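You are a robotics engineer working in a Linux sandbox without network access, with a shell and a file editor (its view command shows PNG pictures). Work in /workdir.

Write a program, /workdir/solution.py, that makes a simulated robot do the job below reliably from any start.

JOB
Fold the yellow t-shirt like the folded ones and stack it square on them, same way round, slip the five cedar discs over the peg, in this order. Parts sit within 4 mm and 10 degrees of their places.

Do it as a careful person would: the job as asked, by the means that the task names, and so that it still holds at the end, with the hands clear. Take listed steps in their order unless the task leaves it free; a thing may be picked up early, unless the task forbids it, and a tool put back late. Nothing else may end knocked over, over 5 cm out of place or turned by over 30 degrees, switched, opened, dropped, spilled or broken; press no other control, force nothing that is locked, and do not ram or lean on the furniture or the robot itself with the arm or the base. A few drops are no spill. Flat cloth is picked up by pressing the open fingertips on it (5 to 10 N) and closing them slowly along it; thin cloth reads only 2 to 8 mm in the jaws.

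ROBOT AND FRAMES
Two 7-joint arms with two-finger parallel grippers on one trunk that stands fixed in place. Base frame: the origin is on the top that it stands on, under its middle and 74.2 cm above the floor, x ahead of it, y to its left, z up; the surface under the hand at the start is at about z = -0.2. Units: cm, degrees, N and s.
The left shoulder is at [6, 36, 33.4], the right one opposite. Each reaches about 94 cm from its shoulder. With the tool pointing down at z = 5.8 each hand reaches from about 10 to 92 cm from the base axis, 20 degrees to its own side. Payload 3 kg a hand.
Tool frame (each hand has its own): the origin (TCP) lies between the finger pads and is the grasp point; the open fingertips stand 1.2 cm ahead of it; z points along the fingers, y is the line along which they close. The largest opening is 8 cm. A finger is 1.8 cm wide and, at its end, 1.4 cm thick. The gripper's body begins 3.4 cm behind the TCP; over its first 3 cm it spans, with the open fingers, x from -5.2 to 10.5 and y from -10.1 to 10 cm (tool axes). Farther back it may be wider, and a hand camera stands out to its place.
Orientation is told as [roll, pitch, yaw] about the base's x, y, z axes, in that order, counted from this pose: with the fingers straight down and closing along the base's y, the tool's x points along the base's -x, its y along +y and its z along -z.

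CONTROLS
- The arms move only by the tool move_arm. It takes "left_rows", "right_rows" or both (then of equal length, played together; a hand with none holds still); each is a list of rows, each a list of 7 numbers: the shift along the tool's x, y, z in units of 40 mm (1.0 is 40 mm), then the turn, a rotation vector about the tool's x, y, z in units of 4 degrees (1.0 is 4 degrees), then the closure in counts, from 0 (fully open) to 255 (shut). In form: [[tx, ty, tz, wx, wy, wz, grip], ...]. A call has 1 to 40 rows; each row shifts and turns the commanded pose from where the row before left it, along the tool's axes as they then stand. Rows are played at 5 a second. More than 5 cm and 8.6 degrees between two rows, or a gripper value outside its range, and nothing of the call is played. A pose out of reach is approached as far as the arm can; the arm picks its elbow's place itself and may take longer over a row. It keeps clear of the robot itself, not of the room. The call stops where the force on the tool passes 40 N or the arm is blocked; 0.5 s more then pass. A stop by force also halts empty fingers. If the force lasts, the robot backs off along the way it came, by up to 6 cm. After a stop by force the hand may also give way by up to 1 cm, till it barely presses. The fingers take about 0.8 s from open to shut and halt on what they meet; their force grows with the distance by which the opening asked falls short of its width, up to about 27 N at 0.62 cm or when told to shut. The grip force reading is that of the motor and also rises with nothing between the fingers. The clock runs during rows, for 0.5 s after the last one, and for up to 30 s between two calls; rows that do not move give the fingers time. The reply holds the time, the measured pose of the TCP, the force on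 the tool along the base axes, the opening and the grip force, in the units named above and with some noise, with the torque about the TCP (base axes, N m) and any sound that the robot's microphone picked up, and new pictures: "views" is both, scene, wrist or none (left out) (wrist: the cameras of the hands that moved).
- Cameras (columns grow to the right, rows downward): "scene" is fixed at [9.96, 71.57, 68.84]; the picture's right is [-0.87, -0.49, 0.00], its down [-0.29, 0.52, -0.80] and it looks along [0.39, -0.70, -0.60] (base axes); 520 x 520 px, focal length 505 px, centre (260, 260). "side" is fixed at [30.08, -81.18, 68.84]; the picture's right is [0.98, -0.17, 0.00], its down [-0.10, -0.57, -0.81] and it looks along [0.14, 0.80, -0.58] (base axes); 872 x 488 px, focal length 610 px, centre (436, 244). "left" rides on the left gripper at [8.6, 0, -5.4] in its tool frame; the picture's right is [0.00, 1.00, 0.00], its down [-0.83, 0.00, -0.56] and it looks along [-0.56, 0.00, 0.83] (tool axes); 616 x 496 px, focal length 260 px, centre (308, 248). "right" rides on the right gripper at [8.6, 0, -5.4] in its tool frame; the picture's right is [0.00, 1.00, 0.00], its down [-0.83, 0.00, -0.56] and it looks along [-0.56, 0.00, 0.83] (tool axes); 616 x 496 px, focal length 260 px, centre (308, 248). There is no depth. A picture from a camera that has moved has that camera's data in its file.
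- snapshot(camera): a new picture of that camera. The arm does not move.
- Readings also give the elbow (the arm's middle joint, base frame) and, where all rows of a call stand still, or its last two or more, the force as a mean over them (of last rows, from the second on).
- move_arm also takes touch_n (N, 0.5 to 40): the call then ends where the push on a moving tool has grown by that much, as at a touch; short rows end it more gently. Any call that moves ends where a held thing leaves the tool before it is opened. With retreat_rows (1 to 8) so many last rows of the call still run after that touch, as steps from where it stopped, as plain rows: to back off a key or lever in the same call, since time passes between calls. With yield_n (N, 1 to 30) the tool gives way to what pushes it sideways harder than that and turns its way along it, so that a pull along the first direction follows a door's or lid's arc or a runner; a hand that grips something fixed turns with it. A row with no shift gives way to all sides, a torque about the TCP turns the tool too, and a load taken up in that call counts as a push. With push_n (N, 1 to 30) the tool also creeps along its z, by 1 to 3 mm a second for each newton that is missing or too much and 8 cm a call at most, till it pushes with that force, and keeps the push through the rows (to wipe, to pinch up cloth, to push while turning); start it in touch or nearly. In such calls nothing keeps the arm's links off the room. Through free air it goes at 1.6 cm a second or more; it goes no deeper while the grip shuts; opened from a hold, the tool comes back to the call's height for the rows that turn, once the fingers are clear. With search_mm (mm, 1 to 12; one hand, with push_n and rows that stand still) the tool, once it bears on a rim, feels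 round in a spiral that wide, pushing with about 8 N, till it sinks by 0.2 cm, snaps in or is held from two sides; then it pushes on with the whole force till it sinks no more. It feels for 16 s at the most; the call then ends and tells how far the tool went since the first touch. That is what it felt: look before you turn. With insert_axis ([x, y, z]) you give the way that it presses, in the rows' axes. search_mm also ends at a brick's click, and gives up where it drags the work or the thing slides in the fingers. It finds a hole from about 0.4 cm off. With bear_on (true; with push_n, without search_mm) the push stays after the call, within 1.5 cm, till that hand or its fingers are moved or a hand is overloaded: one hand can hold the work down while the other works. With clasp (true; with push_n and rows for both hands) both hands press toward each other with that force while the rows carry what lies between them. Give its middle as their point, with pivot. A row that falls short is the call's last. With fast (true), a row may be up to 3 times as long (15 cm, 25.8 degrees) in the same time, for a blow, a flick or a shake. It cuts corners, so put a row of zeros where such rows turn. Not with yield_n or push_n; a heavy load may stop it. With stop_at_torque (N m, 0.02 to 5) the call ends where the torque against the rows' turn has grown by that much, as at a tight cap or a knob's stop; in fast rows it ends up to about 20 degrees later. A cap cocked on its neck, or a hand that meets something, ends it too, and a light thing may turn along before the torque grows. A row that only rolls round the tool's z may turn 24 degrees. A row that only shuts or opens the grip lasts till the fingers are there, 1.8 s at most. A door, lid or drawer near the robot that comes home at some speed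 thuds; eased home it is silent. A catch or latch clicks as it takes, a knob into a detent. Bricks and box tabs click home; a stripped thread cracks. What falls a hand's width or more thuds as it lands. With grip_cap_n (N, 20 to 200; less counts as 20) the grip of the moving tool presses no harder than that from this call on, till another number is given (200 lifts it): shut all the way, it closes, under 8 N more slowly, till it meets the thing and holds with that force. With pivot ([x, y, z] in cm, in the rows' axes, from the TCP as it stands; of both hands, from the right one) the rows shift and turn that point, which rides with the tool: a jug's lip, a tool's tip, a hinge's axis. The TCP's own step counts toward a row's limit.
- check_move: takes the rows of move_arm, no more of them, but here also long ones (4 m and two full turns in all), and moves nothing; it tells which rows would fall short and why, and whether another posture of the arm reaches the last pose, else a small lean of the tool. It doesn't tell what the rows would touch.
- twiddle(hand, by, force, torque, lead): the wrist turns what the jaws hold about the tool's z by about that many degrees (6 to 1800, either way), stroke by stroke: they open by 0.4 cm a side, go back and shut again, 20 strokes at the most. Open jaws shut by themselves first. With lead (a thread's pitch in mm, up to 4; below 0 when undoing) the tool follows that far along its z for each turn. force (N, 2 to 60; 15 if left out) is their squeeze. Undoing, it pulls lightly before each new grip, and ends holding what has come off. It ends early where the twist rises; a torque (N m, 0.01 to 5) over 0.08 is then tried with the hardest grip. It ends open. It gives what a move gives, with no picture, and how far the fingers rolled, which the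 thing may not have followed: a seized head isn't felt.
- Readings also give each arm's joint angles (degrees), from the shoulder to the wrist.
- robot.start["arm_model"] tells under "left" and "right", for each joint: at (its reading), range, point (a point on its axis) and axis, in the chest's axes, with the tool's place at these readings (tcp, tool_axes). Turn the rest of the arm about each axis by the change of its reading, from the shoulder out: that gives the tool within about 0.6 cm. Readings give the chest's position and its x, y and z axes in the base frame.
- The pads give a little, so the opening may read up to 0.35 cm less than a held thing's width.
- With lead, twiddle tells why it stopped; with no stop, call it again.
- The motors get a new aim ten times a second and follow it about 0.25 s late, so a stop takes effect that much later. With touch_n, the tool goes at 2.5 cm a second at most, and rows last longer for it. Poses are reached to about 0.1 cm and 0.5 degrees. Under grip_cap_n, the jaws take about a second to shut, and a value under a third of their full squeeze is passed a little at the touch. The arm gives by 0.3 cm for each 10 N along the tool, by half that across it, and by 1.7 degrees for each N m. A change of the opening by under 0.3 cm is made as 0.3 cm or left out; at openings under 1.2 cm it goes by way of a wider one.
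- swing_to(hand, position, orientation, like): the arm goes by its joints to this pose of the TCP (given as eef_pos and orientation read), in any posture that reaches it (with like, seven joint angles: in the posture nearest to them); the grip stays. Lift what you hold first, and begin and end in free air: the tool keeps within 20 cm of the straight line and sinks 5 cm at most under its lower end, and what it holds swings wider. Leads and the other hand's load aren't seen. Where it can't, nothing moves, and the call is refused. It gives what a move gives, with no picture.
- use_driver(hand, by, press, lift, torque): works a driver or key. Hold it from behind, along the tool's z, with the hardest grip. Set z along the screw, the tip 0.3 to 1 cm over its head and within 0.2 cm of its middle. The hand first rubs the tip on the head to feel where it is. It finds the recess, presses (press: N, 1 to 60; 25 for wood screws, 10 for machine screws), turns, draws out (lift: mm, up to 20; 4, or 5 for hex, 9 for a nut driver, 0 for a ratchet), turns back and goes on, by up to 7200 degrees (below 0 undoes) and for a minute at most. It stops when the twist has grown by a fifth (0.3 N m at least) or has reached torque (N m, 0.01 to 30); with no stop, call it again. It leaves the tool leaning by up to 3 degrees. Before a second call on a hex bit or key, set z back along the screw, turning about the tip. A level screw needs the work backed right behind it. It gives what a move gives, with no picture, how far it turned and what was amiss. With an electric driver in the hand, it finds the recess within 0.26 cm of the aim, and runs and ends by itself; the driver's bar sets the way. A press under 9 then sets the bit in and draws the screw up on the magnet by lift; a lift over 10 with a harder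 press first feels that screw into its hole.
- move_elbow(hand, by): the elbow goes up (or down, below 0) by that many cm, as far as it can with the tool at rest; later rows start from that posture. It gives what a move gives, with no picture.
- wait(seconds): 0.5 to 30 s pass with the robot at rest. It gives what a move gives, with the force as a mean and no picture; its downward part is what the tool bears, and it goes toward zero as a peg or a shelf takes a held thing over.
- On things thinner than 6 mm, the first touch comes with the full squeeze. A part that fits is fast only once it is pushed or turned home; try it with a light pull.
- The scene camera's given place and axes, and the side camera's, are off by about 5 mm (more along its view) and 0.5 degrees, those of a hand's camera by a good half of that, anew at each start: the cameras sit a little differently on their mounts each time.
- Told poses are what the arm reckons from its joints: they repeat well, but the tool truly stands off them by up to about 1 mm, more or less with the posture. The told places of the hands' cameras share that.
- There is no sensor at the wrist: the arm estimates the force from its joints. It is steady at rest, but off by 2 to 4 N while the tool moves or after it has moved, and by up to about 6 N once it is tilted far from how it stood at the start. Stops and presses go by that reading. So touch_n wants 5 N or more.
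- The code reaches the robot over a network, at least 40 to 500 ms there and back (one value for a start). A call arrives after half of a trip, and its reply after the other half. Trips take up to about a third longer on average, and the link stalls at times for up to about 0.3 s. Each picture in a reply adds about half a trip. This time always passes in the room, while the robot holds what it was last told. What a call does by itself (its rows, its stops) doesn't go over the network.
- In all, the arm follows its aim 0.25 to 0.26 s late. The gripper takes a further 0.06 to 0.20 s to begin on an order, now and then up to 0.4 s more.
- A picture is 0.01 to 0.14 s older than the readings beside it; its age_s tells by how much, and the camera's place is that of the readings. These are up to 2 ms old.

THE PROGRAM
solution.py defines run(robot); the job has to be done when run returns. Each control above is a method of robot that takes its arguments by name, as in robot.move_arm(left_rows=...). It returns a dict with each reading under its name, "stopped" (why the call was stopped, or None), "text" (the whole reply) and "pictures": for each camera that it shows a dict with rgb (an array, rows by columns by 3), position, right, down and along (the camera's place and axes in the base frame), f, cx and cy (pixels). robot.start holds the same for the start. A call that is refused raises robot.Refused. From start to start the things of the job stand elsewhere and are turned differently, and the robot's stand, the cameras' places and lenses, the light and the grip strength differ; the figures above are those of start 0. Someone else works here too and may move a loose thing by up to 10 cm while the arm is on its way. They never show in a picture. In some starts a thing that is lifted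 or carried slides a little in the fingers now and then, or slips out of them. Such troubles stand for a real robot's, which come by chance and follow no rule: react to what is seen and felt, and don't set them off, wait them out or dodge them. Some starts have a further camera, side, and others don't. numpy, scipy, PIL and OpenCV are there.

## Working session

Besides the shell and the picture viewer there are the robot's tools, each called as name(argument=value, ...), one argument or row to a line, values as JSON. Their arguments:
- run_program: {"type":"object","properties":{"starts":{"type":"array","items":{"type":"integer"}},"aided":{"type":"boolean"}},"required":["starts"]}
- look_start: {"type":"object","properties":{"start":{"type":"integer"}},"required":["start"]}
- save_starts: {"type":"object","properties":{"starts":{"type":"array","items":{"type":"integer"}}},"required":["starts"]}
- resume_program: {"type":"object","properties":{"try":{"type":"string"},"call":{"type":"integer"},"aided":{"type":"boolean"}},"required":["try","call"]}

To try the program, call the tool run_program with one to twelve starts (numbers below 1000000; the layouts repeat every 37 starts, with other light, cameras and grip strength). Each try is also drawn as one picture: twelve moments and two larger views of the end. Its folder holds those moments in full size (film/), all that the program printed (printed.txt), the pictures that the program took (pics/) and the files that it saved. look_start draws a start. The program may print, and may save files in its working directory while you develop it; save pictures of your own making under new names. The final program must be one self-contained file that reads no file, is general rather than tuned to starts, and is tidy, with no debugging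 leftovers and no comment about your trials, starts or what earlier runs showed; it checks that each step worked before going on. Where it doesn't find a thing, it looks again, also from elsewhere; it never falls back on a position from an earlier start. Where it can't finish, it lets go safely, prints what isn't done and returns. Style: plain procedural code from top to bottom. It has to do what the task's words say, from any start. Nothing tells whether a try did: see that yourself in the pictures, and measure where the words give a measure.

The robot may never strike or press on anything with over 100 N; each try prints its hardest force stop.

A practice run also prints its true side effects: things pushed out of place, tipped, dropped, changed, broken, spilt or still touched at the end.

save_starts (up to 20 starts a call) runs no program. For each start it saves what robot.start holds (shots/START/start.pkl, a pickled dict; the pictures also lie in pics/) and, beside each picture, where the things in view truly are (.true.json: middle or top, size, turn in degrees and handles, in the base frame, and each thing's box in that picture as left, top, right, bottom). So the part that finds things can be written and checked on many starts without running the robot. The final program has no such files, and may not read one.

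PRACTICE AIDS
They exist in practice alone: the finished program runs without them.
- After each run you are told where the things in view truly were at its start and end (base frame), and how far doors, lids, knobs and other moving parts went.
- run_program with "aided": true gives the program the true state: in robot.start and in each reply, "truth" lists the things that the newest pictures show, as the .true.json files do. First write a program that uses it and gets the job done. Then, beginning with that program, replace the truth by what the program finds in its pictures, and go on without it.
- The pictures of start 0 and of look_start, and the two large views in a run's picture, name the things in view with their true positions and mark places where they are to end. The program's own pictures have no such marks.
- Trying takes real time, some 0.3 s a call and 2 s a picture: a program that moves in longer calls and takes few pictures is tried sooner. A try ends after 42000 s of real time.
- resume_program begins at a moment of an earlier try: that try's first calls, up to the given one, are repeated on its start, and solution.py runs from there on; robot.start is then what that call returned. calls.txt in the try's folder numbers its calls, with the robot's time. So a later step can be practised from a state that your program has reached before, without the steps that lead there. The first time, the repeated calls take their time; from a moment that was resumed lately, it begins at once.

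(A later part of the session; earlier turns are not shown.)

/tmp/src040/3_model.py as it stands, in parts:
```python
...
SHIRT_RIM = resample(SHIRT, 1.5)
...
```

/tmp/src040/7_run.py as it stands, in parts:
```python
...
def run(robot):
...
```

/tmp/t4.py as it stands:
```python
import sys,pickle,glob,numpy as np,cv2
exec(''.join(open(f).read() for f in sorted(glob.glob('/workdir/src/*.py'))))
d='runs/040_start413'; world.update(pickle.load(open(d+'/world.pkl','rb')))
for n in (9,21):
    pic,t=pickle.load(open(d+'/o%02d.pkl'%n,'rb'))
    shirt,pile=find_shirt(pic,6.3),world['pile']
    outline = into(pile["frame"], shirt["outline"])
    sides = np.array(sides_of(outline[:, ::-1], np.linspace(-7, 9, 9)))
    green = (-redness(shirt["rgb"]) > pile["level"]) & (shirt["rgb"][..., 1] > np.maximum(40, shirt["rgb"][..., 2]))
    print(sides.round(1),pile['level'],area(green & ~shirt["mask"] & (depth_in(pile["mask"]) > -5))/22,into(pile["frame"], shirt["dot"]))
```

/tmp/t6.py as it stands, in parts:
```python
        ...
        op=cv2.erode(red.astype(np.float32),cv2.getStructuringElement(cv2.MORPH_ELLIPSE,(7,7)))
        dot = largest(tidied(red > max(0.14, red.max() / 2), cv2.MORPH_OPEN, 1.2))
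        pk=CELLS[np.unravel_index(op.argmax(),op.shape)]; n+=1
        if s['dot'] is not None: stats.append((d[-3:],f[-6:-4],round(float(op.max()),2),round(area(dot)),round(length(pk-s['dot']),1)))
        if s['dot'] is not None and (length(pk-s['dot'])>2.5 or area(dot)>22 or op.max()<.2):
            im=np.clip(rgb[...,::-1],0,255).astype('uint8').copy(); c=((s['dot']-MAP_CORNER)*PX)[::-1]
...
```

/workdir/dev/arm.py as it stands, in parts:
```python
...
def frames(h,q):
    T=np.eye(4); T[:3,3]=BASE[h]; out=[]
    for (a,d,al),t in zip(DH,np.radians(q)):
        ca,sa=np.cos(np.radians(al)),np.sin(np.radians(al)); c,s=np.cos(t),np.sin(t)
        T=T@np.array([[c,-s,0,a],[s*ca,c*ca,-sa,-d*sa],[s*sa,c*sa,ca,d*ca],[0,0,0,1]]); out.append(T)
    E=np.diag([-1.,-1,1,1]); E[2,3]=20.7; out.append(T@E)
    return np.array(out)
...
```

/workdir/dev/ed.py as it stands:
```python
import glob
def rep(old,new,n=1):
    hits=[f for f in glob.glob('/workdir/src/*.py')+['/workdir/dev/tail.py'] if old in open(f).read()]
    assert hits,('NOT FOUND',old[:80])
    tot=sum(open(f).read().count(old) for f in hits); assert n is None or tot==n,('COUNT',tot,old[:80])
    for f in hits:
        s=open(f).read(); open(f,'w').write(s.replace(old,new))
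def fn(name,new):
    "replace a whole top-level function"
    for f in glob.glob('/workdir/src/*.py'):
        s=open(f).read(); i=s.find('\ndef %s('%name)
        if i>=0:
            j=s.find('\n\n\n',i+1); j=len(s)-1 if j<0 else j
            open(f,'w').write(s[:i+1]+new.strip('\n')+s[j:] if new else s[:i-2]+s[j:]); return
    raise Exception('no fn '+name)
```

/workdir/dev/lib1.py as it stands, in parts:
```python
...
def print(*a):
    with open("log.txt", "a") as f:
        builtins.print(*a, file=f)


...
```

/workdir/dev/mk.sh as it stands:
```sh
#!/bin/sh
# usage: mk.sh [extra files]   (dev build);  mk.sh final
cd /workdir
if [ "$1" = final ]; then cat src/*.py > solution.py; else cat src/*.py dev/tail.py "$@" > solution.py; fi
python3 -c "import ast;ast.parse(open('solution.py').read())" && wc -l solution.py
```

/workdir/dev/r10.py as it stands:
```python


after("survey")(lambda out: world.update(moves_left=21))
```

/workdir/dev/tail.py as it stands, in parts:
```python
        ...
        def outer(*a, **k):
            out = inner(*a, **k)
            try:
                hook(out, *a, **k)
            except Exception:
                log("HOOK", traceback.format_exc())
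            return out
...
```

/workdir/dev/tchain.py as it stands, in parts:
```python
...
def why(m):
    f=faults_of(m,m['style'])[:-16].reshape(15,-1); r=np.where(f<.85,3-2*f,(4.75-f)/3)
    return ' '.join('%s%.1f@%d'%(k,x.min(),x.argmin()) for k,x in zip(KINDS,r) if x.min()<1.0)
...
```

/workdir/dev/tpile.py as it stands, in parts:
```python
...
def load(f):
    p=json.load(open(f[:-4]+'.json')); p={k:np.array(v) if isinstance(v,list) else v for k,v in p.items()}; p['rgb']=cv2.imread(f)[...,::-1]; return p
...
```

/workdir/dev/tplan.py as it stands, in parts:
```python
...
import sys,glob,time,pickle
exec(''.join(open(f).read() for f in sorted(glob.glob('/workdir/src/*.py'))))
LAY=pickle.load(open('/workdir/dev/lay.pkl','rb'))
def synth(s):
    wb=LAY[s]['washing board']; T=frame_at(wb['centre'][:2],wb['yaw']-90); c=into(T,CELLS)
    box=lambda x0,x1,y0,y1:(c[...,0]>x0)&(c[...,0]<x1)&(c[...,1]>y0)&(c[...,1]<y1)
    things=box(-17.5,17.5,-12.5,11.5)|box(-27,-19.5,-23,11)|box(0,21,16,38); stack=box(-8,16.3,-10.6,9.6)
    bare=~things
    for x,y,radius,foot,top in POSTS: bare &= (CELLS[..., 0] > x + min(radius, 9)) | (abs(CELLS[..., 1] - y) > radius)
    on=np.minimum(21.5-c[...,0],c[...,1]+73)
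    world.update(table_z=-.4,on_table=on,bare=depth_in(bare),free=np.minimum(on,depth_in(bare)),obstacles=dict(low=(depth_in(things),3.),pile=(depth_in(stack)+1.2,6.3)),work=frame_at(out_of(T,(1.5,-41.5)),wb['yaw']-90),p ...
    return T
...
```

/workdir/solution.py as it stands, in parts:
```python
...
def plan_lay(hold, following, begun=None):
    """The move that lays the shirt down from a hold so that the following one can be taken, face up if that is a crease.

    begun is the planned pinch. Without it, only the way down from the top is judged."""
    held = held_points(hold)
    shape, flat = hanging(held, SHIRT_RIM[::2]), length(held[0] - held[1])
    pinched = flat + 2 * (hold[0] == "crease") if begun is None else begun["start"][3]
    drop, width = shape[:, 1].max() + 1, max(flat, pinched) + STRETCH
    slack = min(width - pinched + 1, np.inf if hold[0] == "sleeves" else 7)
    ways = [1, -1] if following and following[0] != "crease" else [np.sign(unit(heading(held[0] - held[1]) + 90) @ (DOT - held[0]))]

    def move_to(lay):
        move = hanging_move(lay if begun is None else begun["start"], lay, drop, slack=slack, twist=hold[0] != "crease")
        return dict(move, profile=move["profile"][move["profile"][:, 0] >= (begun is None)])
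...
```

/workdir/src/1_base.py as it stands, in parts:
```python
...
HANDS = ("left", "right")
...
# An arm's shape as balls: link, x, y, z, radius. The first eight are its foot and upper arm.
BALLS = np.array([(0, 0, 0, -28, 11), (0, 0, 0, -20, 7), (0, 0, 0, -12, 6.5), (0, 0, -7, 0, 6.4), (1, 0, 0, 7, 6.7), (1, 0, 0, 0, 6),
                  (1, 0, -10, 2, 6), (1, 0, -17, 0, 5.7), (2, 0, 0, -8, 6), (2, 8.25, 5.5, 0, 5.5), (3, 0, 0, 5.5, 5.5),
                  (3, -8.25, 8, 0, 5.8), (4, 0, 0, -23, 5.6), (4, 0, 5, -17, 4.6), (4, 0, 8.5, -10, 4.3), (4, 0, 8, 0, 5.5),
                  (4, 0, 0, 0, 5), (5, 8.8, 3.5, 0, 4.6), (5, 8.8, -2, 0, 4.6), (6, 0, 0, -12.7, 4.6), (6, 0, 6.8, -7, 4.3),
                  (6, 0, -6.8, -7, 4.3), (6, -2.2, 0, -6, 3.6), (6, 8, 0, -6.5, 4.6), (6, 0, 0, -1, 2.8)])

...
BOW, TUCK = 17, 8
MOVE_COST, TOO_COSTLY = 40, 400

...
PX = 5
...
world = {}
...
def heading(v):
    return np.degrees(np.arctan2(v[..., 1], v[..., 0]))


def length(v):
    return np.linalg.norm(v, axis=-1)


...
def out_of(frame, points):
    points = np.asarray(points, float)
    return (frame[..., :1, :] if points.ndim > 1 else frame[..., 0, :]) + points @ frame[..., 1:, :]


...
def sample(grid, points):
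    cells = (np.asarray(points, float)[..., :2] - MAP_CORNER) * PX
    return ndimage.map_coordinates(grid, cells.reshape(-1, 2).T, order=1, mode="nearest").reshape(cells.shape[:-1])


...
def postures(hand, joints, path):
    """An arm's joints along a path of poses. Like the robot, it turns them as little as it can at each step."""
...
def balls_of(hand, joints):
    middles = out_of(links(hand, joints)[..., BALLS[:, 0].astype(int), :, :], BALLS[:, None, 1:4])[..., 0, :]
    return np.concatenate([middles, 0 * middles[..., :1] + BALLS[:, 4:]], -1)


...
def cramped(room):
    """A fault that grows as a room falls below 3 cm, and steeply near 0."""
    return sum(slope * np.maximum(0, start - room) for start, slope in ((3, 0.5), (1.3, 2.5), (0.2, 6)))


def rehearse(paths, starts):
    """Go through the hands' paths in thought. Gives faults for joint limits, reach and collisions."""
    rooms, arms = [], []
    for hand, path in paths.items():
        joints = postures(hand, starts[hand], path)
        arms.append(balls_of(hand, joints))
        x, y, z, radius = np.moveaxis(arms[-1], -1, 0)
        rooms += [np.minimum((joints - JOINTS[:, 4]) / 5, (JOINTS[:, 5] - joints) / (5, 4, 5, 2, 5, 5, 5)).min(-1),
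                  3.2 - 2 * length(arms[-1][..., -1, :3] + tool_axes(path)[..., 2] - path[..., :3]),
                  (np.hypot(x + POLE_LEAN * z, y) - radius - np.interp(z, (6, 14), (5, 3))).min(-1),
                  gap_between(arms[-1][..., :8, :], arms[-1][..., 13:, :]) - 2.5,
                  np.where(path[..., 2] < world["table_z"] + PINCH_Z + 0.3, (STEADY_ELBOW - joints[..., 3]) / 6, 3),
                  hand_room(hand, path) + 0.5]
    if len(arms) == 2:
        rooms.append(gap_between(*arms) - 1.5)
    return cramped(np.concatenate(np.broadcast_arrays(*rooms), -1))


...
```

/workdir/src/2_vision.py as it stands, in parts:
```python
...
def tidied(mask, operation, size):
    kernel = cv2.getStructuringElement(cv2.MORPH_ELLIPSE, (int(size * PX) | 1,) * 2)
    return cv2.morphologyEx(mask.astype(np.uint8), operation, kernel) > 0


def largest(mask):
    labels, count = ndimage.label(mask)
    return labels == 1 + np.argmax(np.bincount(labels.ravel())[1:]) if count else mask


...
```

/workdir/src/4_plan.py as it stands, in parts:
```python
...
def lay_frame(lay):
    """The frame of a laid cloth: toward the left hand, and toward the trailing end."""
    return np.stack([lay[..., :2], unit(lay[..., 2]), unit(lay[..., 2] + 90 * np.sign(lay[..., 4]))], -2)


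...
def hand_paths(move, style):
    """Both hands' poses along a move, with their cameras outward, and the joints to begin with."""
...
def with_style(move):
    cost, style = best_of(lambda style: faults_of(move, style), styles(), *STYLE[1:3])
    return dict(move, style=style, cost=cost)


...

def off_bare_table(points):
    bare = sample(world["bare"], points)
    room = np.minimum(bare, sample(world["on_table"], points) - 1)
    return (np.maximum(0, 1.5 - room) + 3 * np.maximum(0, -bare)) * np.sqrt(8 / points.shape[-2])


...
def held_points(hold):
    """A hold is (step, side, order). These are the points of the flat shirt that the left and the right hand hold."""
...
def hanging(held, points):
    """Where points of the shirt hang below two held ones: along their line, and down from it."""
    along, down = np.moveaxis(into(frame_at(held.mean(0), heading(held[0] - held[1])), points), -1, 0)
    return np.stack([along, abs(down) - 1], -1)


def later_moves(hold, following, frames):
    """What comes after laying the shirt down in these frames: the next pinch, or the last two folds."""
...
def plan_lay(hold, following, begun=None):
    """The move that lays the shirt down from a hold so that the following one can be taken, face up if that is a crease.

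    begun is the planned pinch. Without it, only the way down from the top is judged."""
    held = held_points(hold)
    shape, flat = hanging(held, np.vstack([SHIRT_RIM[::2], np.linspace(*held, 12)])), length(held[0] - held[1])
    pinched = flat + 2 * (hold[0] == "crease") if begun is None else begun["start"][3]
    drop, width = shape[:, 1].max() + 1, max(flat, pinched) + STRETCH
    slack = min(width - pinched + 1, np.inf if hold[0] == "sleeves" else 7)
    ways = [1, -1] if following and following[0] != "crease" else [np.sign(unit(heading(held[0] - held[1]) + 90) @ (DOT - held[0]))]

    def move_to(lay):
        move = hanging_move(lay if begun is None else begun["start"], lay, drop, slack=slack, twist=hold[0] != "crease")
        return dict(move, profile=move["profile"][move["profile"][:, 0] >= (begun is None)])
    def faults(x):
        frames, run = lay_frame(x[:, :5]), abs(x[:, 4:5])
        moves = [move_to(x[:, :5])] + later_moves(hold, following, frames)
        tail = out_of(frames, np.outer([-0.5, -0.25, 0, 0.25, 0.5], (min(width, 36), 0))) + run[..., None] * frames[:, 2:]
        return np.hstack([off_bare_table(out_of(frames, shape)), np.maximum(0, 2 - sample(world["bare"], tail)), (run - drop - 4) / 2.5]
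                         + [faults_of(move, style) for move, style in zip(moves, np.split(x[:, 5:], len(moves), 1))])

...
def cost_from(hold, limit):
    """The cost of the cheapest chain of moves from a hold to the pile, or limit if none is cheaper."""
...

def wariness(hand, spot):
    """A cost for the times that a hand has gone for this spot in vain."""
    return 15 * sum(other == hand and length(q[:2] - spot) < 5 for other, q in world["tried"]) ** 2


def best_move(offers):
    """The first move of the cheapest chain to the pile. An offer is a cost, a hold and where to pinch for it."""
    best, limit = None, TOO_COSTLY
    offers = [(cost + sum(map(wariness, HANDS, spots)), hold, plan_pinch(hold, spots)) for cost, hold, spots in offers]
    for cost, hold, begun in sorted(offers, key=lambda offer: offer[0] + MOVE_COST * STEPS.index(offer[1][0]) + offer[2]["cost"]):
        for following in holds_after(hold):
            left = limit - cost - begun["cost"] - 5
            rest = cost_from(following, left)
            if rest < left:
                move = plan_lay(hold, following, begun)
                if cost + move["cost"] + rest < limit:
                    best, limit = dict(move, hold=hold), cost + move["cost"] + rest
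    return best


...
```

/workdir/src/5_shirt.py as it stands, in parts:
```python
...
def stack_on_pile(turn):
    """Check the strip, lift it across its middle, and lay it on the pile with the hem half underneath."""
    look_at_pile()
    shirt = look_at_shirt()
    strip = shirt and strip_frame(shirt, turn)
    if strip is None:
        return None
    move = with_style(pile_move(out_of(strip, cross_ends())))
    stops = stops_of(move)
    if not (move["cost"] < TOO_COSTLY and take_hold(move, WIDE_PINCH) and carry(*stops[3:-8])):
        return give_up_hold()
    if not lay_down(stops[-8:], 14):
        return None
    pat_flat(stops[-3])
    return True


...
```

View /workdir/view/dots.jpg

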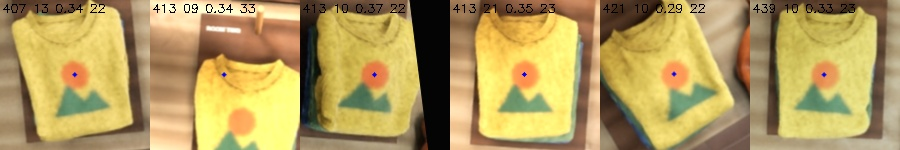

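```bash
cd /workdir && cat > /tmp/e4.py <<'E'
exec(open('/workdir/dev/ed.py').read())
rep('''    dot = largest(tidied(red > max(0.14, red.max() / 2), cv2.MORPH_OPEN, 1.2))
''','''    labels = ndimage.label(tidied(red > max(0.14, red.max() / 2), cv2.MORPH_OPEN, 1.2))[0]
    dot = (labels > 0) & (labels == labels.flat[np.argmax(cv2.blur(red - yellow, (2 * PX, 2 * PX)) + 9 * (labels > 0))])
''')
E
python3 /tmp/e4.py; sed -i 's/ or area(dot)>22 or op.max()<.2//; s/^for k in sorted.*//; s/^tiles=tiles.*//' /tmp/t6.py; python3 /tmp/t6.py; python3 /tmp/t4.py | tail -4
(python3 dev/tchain.py 0 1 2 3 4 5 6 7 8 9 10 11 12 13 14 15 16 17 18 > /tmp/c1.txt 2>&1 &) ; timeout 570 python3 dev/tchain.py 19 20 21 22 23 24 25 26 27 28 29 30 31 32 33 34 35 36 > /tmp/c2.txt 2>&1 &
sleep 500; cat /tmp/c1.txt /tmp/c2.txt | grep -v ^trail | cut -c1-250
```

```text
218 136 0
[[-9.3 -9.5 -9.5 -9.4 -9.3 -8.8 -8.6 -8.3 -8. ]
 [ 9.2  9.   8.9  8.8  8.4  8.3  7.6  7.4  7.4]] -0.034593973 0.28 [-0.71507301 -1.30152639]
[[-9.7 -9.6 -9.5 -9.4 -9.2 -8.7 -8.6 -8.2 -7.9]
 [ 7.9  7.9  7.8  7.9  7.8  7.7  7.7  7.7  6.8]] -0.034593973 0.8090909090909091 [-1.21029464 -0.8745776 ]
== 0 [51. 22.] 6 sleeves 0 [ 39 -29 138 -32]  4s 3 plans
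    diag+1L 0 (174>124i) | edge+1L 0 (72>96o) | crea+1L 4 (92>133o) | 0 | 2  9s
    diag-1L 0 (174>123i) | edge-1L 0 (72>115i) | crea-1L 3 (119>131i) | 0 | 2  19s
== 1 [48. 18.] -11 sleeves 2 [ 26 -28 106 -33]  22s 7 plans
    diag+1L 0 (142>131i) | edge+1L 7 (79>86o) Rtip0.9@14| crea+1L 35 (82>154o) Ltip0.9@14| 0 | 14 arms1.0@2 41s
    diag-1L 0 (142>130i) | edge-1L 1 (79>115i) | crea-1L 29 (119>159i) | 1 | 4  57s
== 2 [37. 14.] 9 sleeves 6 [ 32 -35 111 -33] Ltip0.9@14 21s 6 plans
    diag-1R 2 (74>90o) | edge-1L 1 (220>106i) | crea+1L 27 (110>115o) | 0 | 20 arms0.9@2 44s
    diag+1R 2 (74>90o) | edge+1L 4 (220>98o) | crea-1L 24 (94>129i) | 0 | 10 Rlim0.8@0 66s
== 3 [47.  3.] -5 sleeves 7 [ 30 -44  97 -33] Rtip0.9@14 24s 7 plans
    diag+1L 2 (132>112i) | edge+1L 2 (61>85o) | crea+1L 37 (81>149o) Ltip0.9@14 Rtip0.9@14| 2 | 2  54s
    diag-1L 2 (132>112i) | edge-1L 2 (61>98i) | crea+1L 48 (102>125o) Lhand0.8@14 Ltip0.9@14 Rtip0.9@14| 0 | 8  79s
== 4 [48. 14.] -13 sleeves 3 [ 24 -31 105 -33]  23s 7 plans
    diag+1L 0 (140>124i) | edge+1L 9 (73>84o) Rtip0.9@14| crea+1L 55 (80>123o) Ltip0.9@14 Rtip0.9@14| 0 | 24 Rbent0.6@2 arms0.9@2 48s
    diag-1L 0 (140>125i) | edge-1L 0 (73>112i) | crea+1L 29 (116>150o) Ltip0.9@14| 0 | 4  68s
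== 5 [45. 19.] -14 sleeves 4 [ 24 -34 133 -33]  47s 16 plans
    diag-1R 7 (97>101i) Ltip0.9@14| edge-1L 7 (-26>120i) | crea+1L 41 (124>154o) Rtip0.9@14| 0 | 3  74s
    diag-1L 5 (169>139i) | edge-1L 5 (88>119i) | crea-1L 46 (123>169i) | 1 | 6  96s
== 6 [37.  1.] -4 sleeves 1 [ 24 -44  90 -33]  67s 26 plans
    diag-1R 11 (53>79i) Rtip0.9@14| edge-1R 11 (130>86o) | crea-1R 67 (90>77o) Ltip0.9@14| 5 | 34 arms-0.1@4 92s
== 19 [38. 15.] 8 sleeves 6 [ 32 -33 109 -33] Ltip0.9@14 19s 7 plans
    diag+1L 1 (145>129i) | edge+1L 0 (78>93o) | crea+1L 18 (89>114o) Rtip0.9@14| 1 | 7  34s
    diag-1L 4 (145>127i) | edge-1L 1 (76>110i) | crea+1L 18 (114>113o) Rtip0.9@14| 1 | 11  47s
== 20 [37. 11.] 10 sleeves 6 [ 32 -37 110 -33] Ltip0.9@14 22s 7 plans
    diag-1R 3 (74>89o) | edge-1L 1 (219>101i) | crea-1L 21 (105>130i) | 1 | 5  41s
    diag+1R 4 (74>90o) | edge+1L 10 (219>97o) Ltip0.9@14| crea-1L 24 (93>129i) | 0 | 10 Rlim0.9@0 64s
== 21 [37. 10.] 9 sleeves 6 [ 32 -38 110 -33] Ltip0.9@14 21s 6 plans
    diag-1R 2 (73>89o) | edge-1L 2 (218>111i) | crea-1L 25 (115>130i) | 1 | 9 Rlim0.9@0 44s
    diag+1R 3 (73>89o) | edge+1L 8 (218>100o) | crea-1L 25 (96>131i) | 1 | 8 Rlim1.0@0 67s
== 22 [46.  6.] -4 sleeves 6 [ 30 -40  97 -33] Ltip0.9@14 19s 7 plans
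    diag+1L 1 (133>116i) | edge+1L 1 (65>88o) | crea-1L 62 (84>134i) | 7 Rtip0.9@2| 13 Rlim0.6@0 37s
    diag-1L 1 (133>119i) | edge-1L 4 (68>95i) | crea-1L 53 (99>136i) arms1.0@14| 4 | 8 Rlim0.9@0 54s
== 23 [47. 13.] 10 sleeves 0 [ 29 -34 117 -33]  3s 3 plans
    diag+1L 0 (152>124i) | edge+1L 0 (73>102o) | crea-1L 11 (98>127i) | 0 | 4  13s
    diag-1L 0 (152>124i) | edge-1L 1 (73>106i) | crea-1L 7 (110>127i) | 0 | 4  34s
Traceback (most recent call last):
  File "/workdir/dev/tchain.py", line 22, in <module>
    print('== %d'%s,T[0].round(),round(heading(T[1])),'sleeves %d'%m0['cost'],m0['lay'][[0,1,2,4]].round().astype(int),why(m0),'%.0fs %d plans'%(time.time()-t,len(world['lay_costs'])))
                                                                   ~~^^^^^^^^
TypeError: 'NoneType' object is not subscriptable
```

```bash
cd /workdir && grep ^trail /tmp/c2.txt | tail -1; cat > /tmp/t7.py <<'E'
exec(open('/workdir/dev/tchain.py').read().split("\nif __name__")[0])
for s in map(int,sys.argv[1:]):
    T=synth(s); print(s,T[0].round(),round(heading(T[1]))); t=time.time()
    for hold in [('crease',1,1),('crease',-1,-1),('crease',-1,1),('crease',1,-1)]:
        m=plan_lay(hold,None); out=[]
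        for mm in later_moves(hold,None,lay_frame(m['lay'])):
            mm=with_style(mm); out.append('%d %s'%(mm['cost'],why(mm)))
        held=held_points(hold); shape=hanging(held, np.vstack([SHIRT_RIM[::2], np.linspace(*held, 12)])); P=out_of(lay_frame(m['lay']),shape)
        print(hold,round(m['cost']),m['lay'].round(),'cloth %d bare %.1f edge %.1f'%(length(off_bare_table(P))**2,sample(world['bare'],P).min(),sample(world['on_table'],P).min()),why(m),out,'%.0f'%(time.time()-t))
E
python3 /tmp/t7.py 24; python3 - <<'E'
import pickle
L=pickle.load(open('/workdir/dev/lay.pkl','rb'))
print([(s,round(L[s]['washing board']['centre'][0]),round(L[s]['washing board']['centre'][1]),round(L[s]['washing board']['yaw']-90)) for s in L])
E
```

```text
trail [ 36. -29.  53.  98.   1. -10.] [ 43. -77.   2.  98.   1. -10.]
24 [48. -8.] -15
('crease', 1, 1) 386 [ 50. -29. 133.  40.  26.] cloth 91 bare -3.3 edge -3.0 Lhand0.4@6 Rlim-1.8@0 arms-1.2@2 Ltip0.9@6 Rtip0.9@6 ['17 arms0.6@2', '37 Llim0.4@4 Lhand0.6@2'] 6
('crease', -1, -1) 1123 [ 48. -40.  83.  40.  29.] cloth 15 bare -1.1 edge 10.1 Lhand-0.3@6 Ltip0.9@6 ['21 Lhand0.5@2 Ltip1.0@12', '225 Llim-0.7@2 Lpole0.0@0 Rlim0.5@9 arms-2.0@4'] 12
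('crease', -1, 1) 9457 [ 34. -45. 132.  40. -26.] cloth 132 bare -4.8 edge -3.2 arms-9.7@6 ['194 Lhand-2.5@2 arms0.5@8 Rtip1.0@2', '5516 Llim-12.7@2 Lreach-5.8@4 Rlim-0.1@0 Rreach0.6@2 Rpole0.9@5 Rbent0.4@2 arms-0.9@1'] 17
('crease', 1, -1) 14431 [ 21. -39. 105.  40. -28.] cloth 155 bare -4.4 edge 7.3 Rlim-0.6@6 arms-0.7@6 Ltip0.9@6 ['405 Lhand-2.4@2 Ltip-3.7@2', '13444 Llim-2.3@4 Lpole0.4@0 Rbent0.0@2 arms-18.8@2'] 21Traceback (most recent call last):
  File "<stdin>", line 3, in <module>
TypeError: list indices must be integers or slices, not dict
```

```bash
cd /workdir && python3 - <<'E'
import pickle
L=pickle.load(open('/workdir/dev/lay.pkl','rb'))
print(len(L),sorted([(round(l['washing board']['centre'][1]),round(l['washing board']['centre'][0]),round(l['washing board']['yaw']-90),s) for s,l in enumerate(L)]))
E
ls shots | wc -l; grep -v ^trail /tmp/c1.txt | tail -n +20 | cut -c1-250; sed "s#/workdir/src/\*.py#/tmp/src040/*.py#; s/+1.2,6.3/,5./" dev/tplan.py > /tmp/tplan_old.py; python3 /tmp/tplan_old.py 24
```

```text
37 [(-8, 48, -15, 24), (-5, 36, -14, 14), (-3, 37, -2, 32), (-2, 35, -6, 9), (-2, 40, -11, 28), (0, 43, -3, 16), (1, 37, -4, 6), (2, 37, -12, 17), (3, 47, -5, 3), (6, 46, -4, 22), (6, 48, -14, 15), (10, 37, 9, 21), (10, 49, -1, 36), (11, 37, 10, 20), (12, 46, 6, 30), (13, 34, 3, 13), (13, 47, 10, 23), (13, 49, 12, 35), (14, 37, 9, 2), (14, 41, -9, 26), (14, 48, -13, 4), (15, 38, 8, 19), (15, 39, 5, 12), (15, 48, -4, 27), (16, 50, -3, 10), (16, 53, -30, 29), (18, 46, 2, 8), (18, 46, 2, 25), (18, 48, -11, 1), (19, 45, -14, 5), (21, 46, 14, 34), (21, 49, -9, 31), (22, 51, 6, 0), (23, 39, 10, 11), (25, 48, -3, 7), (26, 50, -9, 18), (27, 51, 4, 33)]
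37
    diag-1R 11 (53>79i) Rtip0.9@14| edge-1R 11 (130>86o) | crea-1R 67 (90>77o) Ltip0.9@14| 5 | 34 arms-0.1@4 92s
    diag+1R 10 (53>76i) Rtip0.9@14| edge+1R 8 (126>89i) Ltip0.9@14| crea-1R 62 (85>75o) Ltip0.9@14| 5 | 24 arms0.2@4 115s
== 7 [48. 25.] -3 sleeves 0 [ 35 -27 138 -33]  5s 3 plans
    diag+1L 0 (173>127i) | edge+1L 1 (77>87o) | crea+1L 5 (83>106o) | 0 | 6  16s
    diag-1L 0 (173>128i) | edge-1L 0 (76>127i) | crea+1L 6 (131>106o) | 0 | 6  28s
24 [48. -8.] -15 L+1   75 [ 50 -29 132  26] | L-1  281 [ 40 -44 159 -26] | R+1   78 [ 29 -38  77 -36] | R-1   81 [ 43 -43  74  29] 19s
```

```bash
cd /workdir && cat > /tmp/t8.py <<'E'
exec(open('/workdir/dev/tchain.py').read().split("\nif __name__")[0])
T=synth(24); hold=('crease',-1,-1)
for lay in ([43,-43,74,40,29],[47,-44,74,40,29],[50,-44,78,40,29]):
    lay=np.array(lay,float); out=[]
    for mm in later_moves(hold,None,lay_frame(lay)):
        mm=with_style(mm); out.append('%d %s'%(mm['cost'],why(mm)))
    held=held_points(hold); shape=hanging(held, np.vstack([SHIRT_RIM[::2], np.linspace(*held, 12)])); P=out_of(lay_frame(lay),shape)
    print(lay,'cloth %d bare %.1f edge %.1f'%(length(off_bare_table(P))**2,sample(world['bare'],P).min(),sample(world['on_table'],P).min()),out,mm['start'].round(),mm['style'].round())
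    P,J=hand_paths(mm,mm['style']); B=[balls_of(h,postures(h,J[h],P[h])) for h in HANDS]
    for k in range(9):
        G=length(B[0][k][:,None,:3]-B[1][k][:,:3])-B[0][k][:,3:]-B[1][k][:,3]; print('  %.1f@%d,%d'%(G.min(),*np.unravel_index(G.argmin(),G.shape)),end='')
    print()
E
python3 /tmp/t8.py; grep -v ^trail /tmp/c1.txt | tail -n +25 | cut -c1-250
```

```text
[ 43. -43.  74.  40.  29.] cloth 113 bare -5.2 edge 15.8 ['23 Rbent0.3@2', '418 arms-4.0@2'] [ 36. -44. 164.  10.   0.] [-10.  20.  -1.  12.  -9.   1. -47. -25. -18.  20.  -1.   5. -19.  -4.
 -39. -25.]
  1.9@23,2  1.7@23,0  0.3@23,0  2.2@15,15  1.2@17,13  2.1@17,14  3.7@22,22  4.1@22,22  4.4@22,22
[ 47. -44.  74.  40.  29.] cloth 4 bare -1.2 edge 11.7 ['8 ', '5093 Llim-16.0@2 Lreach-4.5@2 arms-3.5@5'] [ 40. -45. 164.  10.   0.] [-4. 14. 17. 14.  2. -0. -2. -1.  9. 20. 19. 14. -1. -0.  4. -3.]
  5.1@15,14  1.9@15,15  2.9@15,15  2.0@15,15  0.9@17,13  0.5@17,13  2.2@17,14  4.1@22,22  4.7@22,22
[ 50. -44.  78.  40.  29.] cloth 0 bare 2.0 edge 8.2 ['5 ', '12894 Llim-21.3@2 Lreach-16.8@2 arms-2.7@5'] [ 43. -45. 168.  10.   0.] [-66.  19.  21.  15.   1.  -4.   3.   2.  12.  15.   9.  15.   6.  -7.
 -12.   4.]
  5.2@16,4  3.4@15,15  3.8@15,15  2.7@15,15  1.7@17,13  0.7@17,13  1.9@17,14  4.0@22,22  4.5@22,22
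== 8 [46. 18.] 2 sleeves 0 [ 36 -31 130 -33]  5s 3 plans
    diag+1L 0 (166>131i) | edge+1L 0 (80>94o) | crea-1L 9 (90>132i) | 0 | 3  28s
    diag-1L 0 (166>131i) | edge-1L 0 (80>114i) | crea+1L 8 (118>110o) | 0 | 6  39s
```

```bash
cd /workdir && pkill -f tchain; cat > /tmp/e5.py <<'E'
exec(open('/workdir/dev/ed.py').read())
rep("(0, 0, 0, -28, 11)","(0, 0, 0, -28, 10)")
rep("(4, 0, 5, -17, 4.6), (4, 0, 8.5, -10, 4.3), (4, 0, 8, 0, 5.5)","(4, 0, 5, -17, 4.3), (4, 0, 8.5, -10, 3.9), (4, 0, 8, 0, 5.2)")
rep("(6, 0, 6.8, -7, 4.3)","(6, 0, 7.3, -6.2, 4.3)")
rep("(6, 0, -6.8, -7, 4.3)","(6, 0, -7.3, -6.2, 4.3)")
rep("(6, 8, 0, -6.5, 4.6)","(6, 8, 0, -6, 3.5)")
rep("np.interp(z, (6, 14), (5, 3))","np.interp(z, (6, 14), (6, 4.2))")
fn("off_bare_table",'''
def off_bare_table(points):
    room = np.minimum(sample(world["bare"], points), sample(world["on_table"], points) - 1)
    return np.maximum(0, 1.5 - room) * np.sqrt(10 / points.shape[-2])
''')
rep("hanging(held, np.vstack([SHIRT_RIM[::2], np.linspace(*held, 12)])), length","hanging(held, SHIRT_RIM[::2]), length")
rep('''        tail = out_of(frames, np.outer([-0.5, -0.25, 0, 0.25, 0.5], (min(width, 36), 0))) + run[..., None] * frames[:, 2:]
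        return np.hstack([off_bare_table(out_of(frames, shape)), np.maximum(0, 2 - sample(world["bare"], tail)), (run - drop - 4) / 2.5]
''','''        line = np.linspace((-0.5, 0), (0.5, 0), 7)
        ends = np.hstack([out_of(frames, width * line), out_of(frames, min(width, 36) * line) + run[..., None] * frames[:, 2:]])
        return np.hstack([off_bare_table(out_of(frames, shape)), np.maximum(0, 2 - sample(world["bare"], ends)), (run - drop - 4) / 2.5]
''')
rep("MOVE_COST, TOO_COSTLY = 40, 400","MOVE_COST = 40")
rep('''def wariness(hand, spot):''','''def too_costly():
    """The cost from which a plan isn't worth trying. It is higher where even the last folds are cramped."""
    return 8 * MOVE_COST + min(cost_from(("crease", side, order), np.inf) for side in (1, -1) for order in (1, -1))


def wariness(hand, spot):''')
rep("best, limit = None, TOO_COSTLY","best, limit = None, too_costly()")
rep('move["cost"] < TOO_COSTLY','move["cost"] < too_costly()')
E
python3 /tmp/e5.py; python3 dev/blk.py 040 | grep -v "is stretched" | awk '{for(i=1;i<=NF;i++) if($i=="pole") p=$(i+1); else if($i=="arms") a=$(i+1); printf "%s p%s a%s; ", $1,p,a}'; echo; sed -i 's/np.vstack(\[SHIRT_RIM\[::2\], np.linspace(\*held, 12)\])/SHIRT_RIM[::2]/' /tmp/t7.py; (python3 /tmp/t7.py 14 9 28 > /tmp/c1.txt &);  python3 /tmp/t7.py 24 32 29; sleep 5; cat /tmp/c1.txt
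```

```text
407 p5.0@12 a2.5@21,0; 409 p6.9@12 a1.4@18,4; 409 p5.8@10 a1.3@21,0; 409 p1.2@14 a0.8@17,7; 413 p4.1@11 a1.7@21,0; 416 p4.0@11 a0.2@21,0; 416 p15.7@21 a2.7@18,4; 416 p21.2@3 a2.8@15,14; 416 p-3.9@15 a10.0@17,8; 420 p21.6@0 a4.0@22,22; 420 p-1.4@14 a1.3@17,7; 420 p-4.8@17 a17.5@17,8; 420 p-2.2@21 a10.3@17,7; 421 p21.6@0 a1.7@22,22; 421 p10.1@14 a1.8@23,21; 421 p13.5@14 a2.2@21,21; 421 p10.6@14 a1.4@23,21; 421 p13.4@14 a1.3@21,21; 424 p21.1@3 a2.1@22,22; 431 p6.0@10 a-0.1@21,0; 431 p5.7@11 a0.6@18,4; 431 p21.2@3 a2.2@15,14; 431 p6.0@12 a0.6@18,4; 431 p21.0@10 a1.1@15,14; 431 p4.7@10 a1.1@17,4; 431 p2.6@23 a6.0@15,4; 431 p2.5@23 a4.5@15,4; 431 p2.3@23 a5.5@21,4; 431 p1.6@23 a5.9@21,4; 436 p2.5@12 a1.1@22,0; 436 p-1.3@23 a11.7@21,0; 436 p0.2@22 a20.3@21,0; 436 p-0.1@21 a6.2@17,4; 
24 [48. -8.] -15
('crease', 1, 1) 592 [ 51. -28. 133.  40.  26.] cloth 30 bare -3.7 edge -3.3 Lhand-0.0@7 Rlim-2.4@0 arms-0.8@2 Ltip0.9@6 Rtip0.9@6 ['8 ', '59 Llim-0.1@4 Lhand0.2@2'] 7
('crease', -1, -1) 431 [ 42. -45.  69.  40.  26.] cloth 22 bare -5.8 edge 15.0 Llim-0.4@8 Lhand-1.5@6 ['57 Rlim0.4@1 Rbent-0.0@2', '55 Llim-0.1@2 arms0.2@4'] 14
('crease', -1, 1) 529 [ 38. -43. 149.  40. -26.] cloth 90 bare -8.9 edge -3.3 arms-1.8@6 ['75 Lhand0.1@2 Rtip-0.6@2', '4 '] 20
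('crease', 1, -1) 77 [ 30. -39.  74.  40. -31.] cloth 1 bare 2.3 edge 0.2 Llim0.8@0 ['9 ', '33 Lpole1.0@0 arms-0.0@4'] 27
32 [37. -3.] -2
('crease', 1, 1) 203 [ 50. -28. 129.  40.  26.] cloth 47 bare -2.4 edge -6.1 Lhand0.4@6 arms0.4@2 Ltip0.9@6 Rtip0.9@6 ['6 ', '44 Llim0.6@4 Rlim0.0@0 Rreach0.8@3'] 6
('crease', -1, -1) 125 [ 46. -44.  70.  40.  29.] cloth 3 bare -2.0 edge 4.8 Llim-0.1@8 Lhand0.7@5 ['18 Rbent0.5@2', '32 Llim0.2@2 arms0.5@4'] 12
('crease', -1, 1) 213146 [ 19. -37. 110.  40. -31.] cloth 24 bare -3.5 edge 10.0 Rlim-2.4@6 arms0.7@6 Ltip0.9@6 ['858 Lhand-4.0@2 Ltip-6.1@2', '29801 Rlim-22.3@0 Rreach-3.6@3 Rself-17.6@4 Rbent-9.7@2 arms-8.8@2'] 16
('crease', 1, -1) 207 [ 31. -37.  75.  40. -30.] cloth 14 bare 2.5 edge -2.1 Llim-0.6@0 Lhand0.6@6 Rlim0.7@6 ['1 ', '34 arms0.0@4'] 22
29 [53. 16.] -30
('crease', 1, 1) 121 [ 52. -18.  95.  40.  33.] cloth 52 bare 1.2 edge -7.1 Lhand0.8@6 Ltip0.9@6 Rtip0.9@6 ['1 ', '25 arms0.7@1'] 7
('crease', -1, -1) 138 [ 50. -31.  84.  40.  33.] cloth 63 bare 2.2 edge -8.1 Rtip0.9@6 ['17 Rbent0.3@2', '30 arms-0.0@4'] 15
('crease', -1, 1) 404 [ 36. -14.  70.  40. -31.] cloth 151 bare -1.2 edge -8.6 Llim0.9@0 Lhand0.8@6 Rreach0.6@4 Rself-0.6@6 ['43 Ltip0.2@2 Rtip0.4@2', '16 arms1.0@4'] 21
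('crease', 1, -1) 3519 [ 34. -37. 101.  40. -32.] cloth 862 bare 12.7 edge -18.6 Lpole0.6@6 Rtip0.9@6 ['579 Rtip-6.4@2', '1601 Llim-3.5@4 Lpole-1.9@0 Rlim-2.2@2 arms-7.6@4 Rtip-1.2@2'] 28
14 [36. -5.] -14
('crease', 1, 1) 18622 [ 44. -33. 109.  40.  27.] cloth 46 bare -3.5 edge -4.9 Lhand-3.6@6 arms-4.4@0 Ltip0.9@6 Rtip0.9@6 ['55 Lhand0.2@2 arms-0.3@2', '7800 Llim-14.3@2 Lreach-8.0@4 Rlim-6.5@0 Rreach-0.1@14 Rbent-3.1@2 arms-5.4@1'] 5
('crease', -1, -1) 128 [ 47. -41.  77.  40.  29.] cloth 3 bare -1.4 edge 0.5 Llim0.7@8 Ltip0.9@6 Rtip0.9@6 ['14 Rbent0.9@2', '52 Llim0.3@2 Lpole0.8@0 arms0.0@4'] 12
('crease', -1, 1) 11222 [ 24. -40. 104.  40. -34.] cloth 41 bare -0.5 edge -4.9 Lhand0.6@6 arms0.8@6 ['198 Lhand-0.2@2 Ltip-2.0@2 Rtip-0.4@2', '12614 Llim-13.4@0 Lreach-3.3@4 Rlim-11.2@0 Rpole0.8@12 Rself0.7@2 Rbent-4.5@2 arms-9.5@4'] 18
('crease', 1, -1) 869 [ 29. -39.  76.  40. -30.] cloth 227 bare 3.0 edge -11.4 Llim-0.4@0 Lhand-0.5@6 Rlim0.3@6 ['4 ', '99 Llim0.2@2 Lpole0.7@0 arms-0.8@4'] 27
9 [35. -2.] -6
('crease', 1, 1) 16338 [ 52. -29. 123.  40.  37.] cloth 164 bare -2.8 edge -11.1 Lhand-4.2@6 arms-22.7@0 Ltip0.9@6 Rtip0.9@6 ['12 Rtip0.9@12', '3666 Llim-8.4@0 Lreach0.9@4 Rlim0.5@0 Rreach0.5@3 arms0.6@1'] 5
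('crease', -1, -1) 47 [ 51. -40.  77.  40.  32.] cloth 2 bare 1.3 edge -0.5 Ltip0.9@6 ['9 ', '19 arms0.4@4'] 10
('crease', -1, 1) 4824 [ 29. -38. 111.  40. -35.] cloth 39 bare -0.4 edge -4.8 Lhand0.3@6 arms-0.9@7 ['167 Lhand-0.2@2 Ltip-1.7@2 Rtip0.1@2', '4188 Llim-6.8@4 Rlim-4.1@0 Rreach-2.6@3 Rself0.7@1 Rbent-5.3@2 arms-6.3@4'] 17
('crease', 1, -1) 471 [ 28. -39.  75.  40. -30.] cloth 49 bare 6.1 edge -5.1 Llim-0.5@0 Lhand0.6@6 Rlim0.4@8 ['1 ', '102 Llim0.3@2 arms-0.9@4'] 23
28 [40. -2.] -11
('crease', 1, 1) 3080 [ 41.  -1. 162.  40.  26.] cloth 115 bare -7.3 edge 1.5 Llim-0.2@6 Lhand0.5@6 arms0.4@1 Ltip0.9@6 ['141 Rhand-0.6@2 Ltip-1.5@2 Rtip0.9@12', '1705 Lhand-5.8@2 Rlim0.4@0 Rreach-3.3@3 Rbent-0.3@2 arms-2.4@2 Ltip-6.4@2 Rtip0.4@2'] 6
('crease', -1, -1) 58 [ 53. -38.  80.  40.  35.] cloth 0 bare 1.5 edge 1.4 Llim0.8@8 Lhand0.9@6 Ltip0.9@6 Rtip0.9@6 ['7 ', '25 Llim1.0@2 arms0.2@4'] 13
('crease', -1, 1) 1557 [ 37. -45. 146.  40. -29.] cloth 209 bare -1.9 edge -10.8 arms-3.1@6 Rtip0.9@6 ['592 Lhand0.7@2 Rtip-6.4@2', '73 Llim-0.9@2'] 20
('crease', 1, -1) 122 [ 29. -39.  72.  40. -31.] cloth 23 bare 7.0 edge -3.8 Rlim0.6@8 ['2 ', '41 Llim0.9@2 Lpole0.9@0 arms0.1@4'] 27
```

```bash
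cd /workdir && python3 - <<'E'
exec(open('/workdir/dev/ed.py').read())
rep("(6, 8, 0, -6, 3.5)","(6, 8.4, 0, -6, 3.7)")
E
(timeout 570 python3 dev/tchain.py 14 9 28 17 > /tmp/c1.txt 2>&1 &) ; timeout 570 python3 dev/tchain.py 24 32 29 13 > /tmp/c2.txt 2>&1; sleep 3; cat /tmp/c1.txt /tmp/c2.txt | grep -v ^trail | sed 's/[LR]tip0.9@14//g' | cut -c1-280
```

```text
== 14 [36. -5.] -14 sleeves 3 [ 16 -43  81 -33]  69s 20 plans
    diag-1R 60 (44>66i) | edge-1R 58 (116>81o)  | crea-1R 139 (85>77o)  | 13 | 69 Llim-0.1@2 Lpole0.7@0 arms0.0@4 110s
    diag+1R 85 (44>88i) Rlim0.9@14| edge+1R 63 (140>85i) Rreach0.9@12| edge-1R 45 (78>81o) | edge-1R 44 (76>81o) | edge-1R 45 (77>80o) | crea-1R 197 (84>76o) Llim-0.4@16 | 15 Rbent0.7@2| 65 Llim0.3@2 Lpole0.7@0 arms-0.2@4 211s
== 9 [35. -2.] -6 sleeves 1 [ 21 -46  89 -32]  62s 22 plans
    diag-1R 50 (52>112i) Lhand0.9@14 | edge-1R 31 (164>80o) | crea-1R 53 (84>75o) | 9 | 24 arms0.3@4 97s
    diag+1R 12 (52>69i) | edge+1R 24 (120>88i) | crea-1R 53 (84>77o) | 9 | 23 Llim0.8@2 arms0.4@4 114s
== 28 [40. -2.] -11 sleeves 2 [ 22 -44  88 -32]  64s 24 plans
    diag-1R 11 (51>98i) | edge-1R 21 (149>81o) | crea-1R 44 (85>75o) | 11 | 17 arms0.5@4 92s
    diag+1R 9 (51>74i) | edge+1R 11 (125>87i) | crea-1R 54 (83>76o) | 11 | 18 arms0.4@4 113s
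== 17 [37.  2.] -12 sleeves 7 [ 17 -41  88 -33]  65s 24 plans
    diag-1R 9 (51>100i) | edge-1R 32 (152>83o) | crea-1R 79 (87>79o)  | 3 | 24 arms0.3@4 109s
== 24 [48. -8.] -15 sleeves 12 [ 17 -48  92 -33]  81s 24 plans
    diag-1R 12 (55>93i) Lhand0.8@14 | edge-1R 29 (144>82o) Ltip0.8@2| edge-1R 71 (82>94o) Lhand0.3@2 Rreach0.4@11  | edge+1R 60 (102>96i) Llim0.9@8 arms0.7@14 | crea+1R 117 (92>74i) Rlim0.4@16 Ltip0.7@2| 12 Lhand0.9@2| 47 Llim0.5@2 Lpole0.6@0 arms0.1@4 131s
    diag+1R 8 (55>93i) | edge+1R 21 (145>92i) | edge-1R 33 (84>80o) Lhand0.9@14| edge-1R 30 (81>82o) Lhand0.9@2| edge-1R 48 (82>86o) Lhand0.5@2 | edge+1R 48 (91>91i) Llim0.9@8 Rlim0.9@14 | edge-1R 24 (84>87o) Lhand1.0@2 206s
== 32 [37. -3.] -2 sleeves 0 [ 25 -45  92 -33]  60s 21 plans
    diag-1R 11 (55>105i) | edge-1R 19 (157>86o) | edge-1R 17 (86>85o) Ltip0.9@2| crea-1R 91 (89>71o) Llim0.9@16| 16 Rbent0.6@2| 33 Llim0.2@2 arms0.5@4 99s
    diag+1R 7 (55>105i) | edge+1R 13 (156>88i) | crea-1R 136 (84>72o) Llim0.8@16| 14 Rbent0.7@2| 49 Llim-0.2@2 arms0.5@4 118s
== 29 [53. 16.] -30 sleeves 20 [ 21 -32 123 -33]  74s 20 plans
    diag-1R 18 (86>108i) | edge-1L 6 (-20>134i) | crea+1L 37 (138>153o) | 1 | 5  114s
    diag+1R 17 (86>108i) | edge+1L 49 (-20>148o)  | crea+1L 55 (144>126o)  | 1 | 24 Rbent0.9@2 arms0.9@2 157s
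== 13 [34. 13.] 3 sleeves 4 [ 26 -35 110 -33]  40s 14 plans
    diag-1R 1 (73>118i) | edge-1R 6 (169>92o) | crea-1R 34 (96>78o) | 1 | 21 arms0.3@4 67s
```

```bash
cd /workdir && sed -i 's/moves_left=21/moves_left=26/' dev/r10.py && dev/mk.sh dev/r10.py
```

```text
1791 solution.py
```

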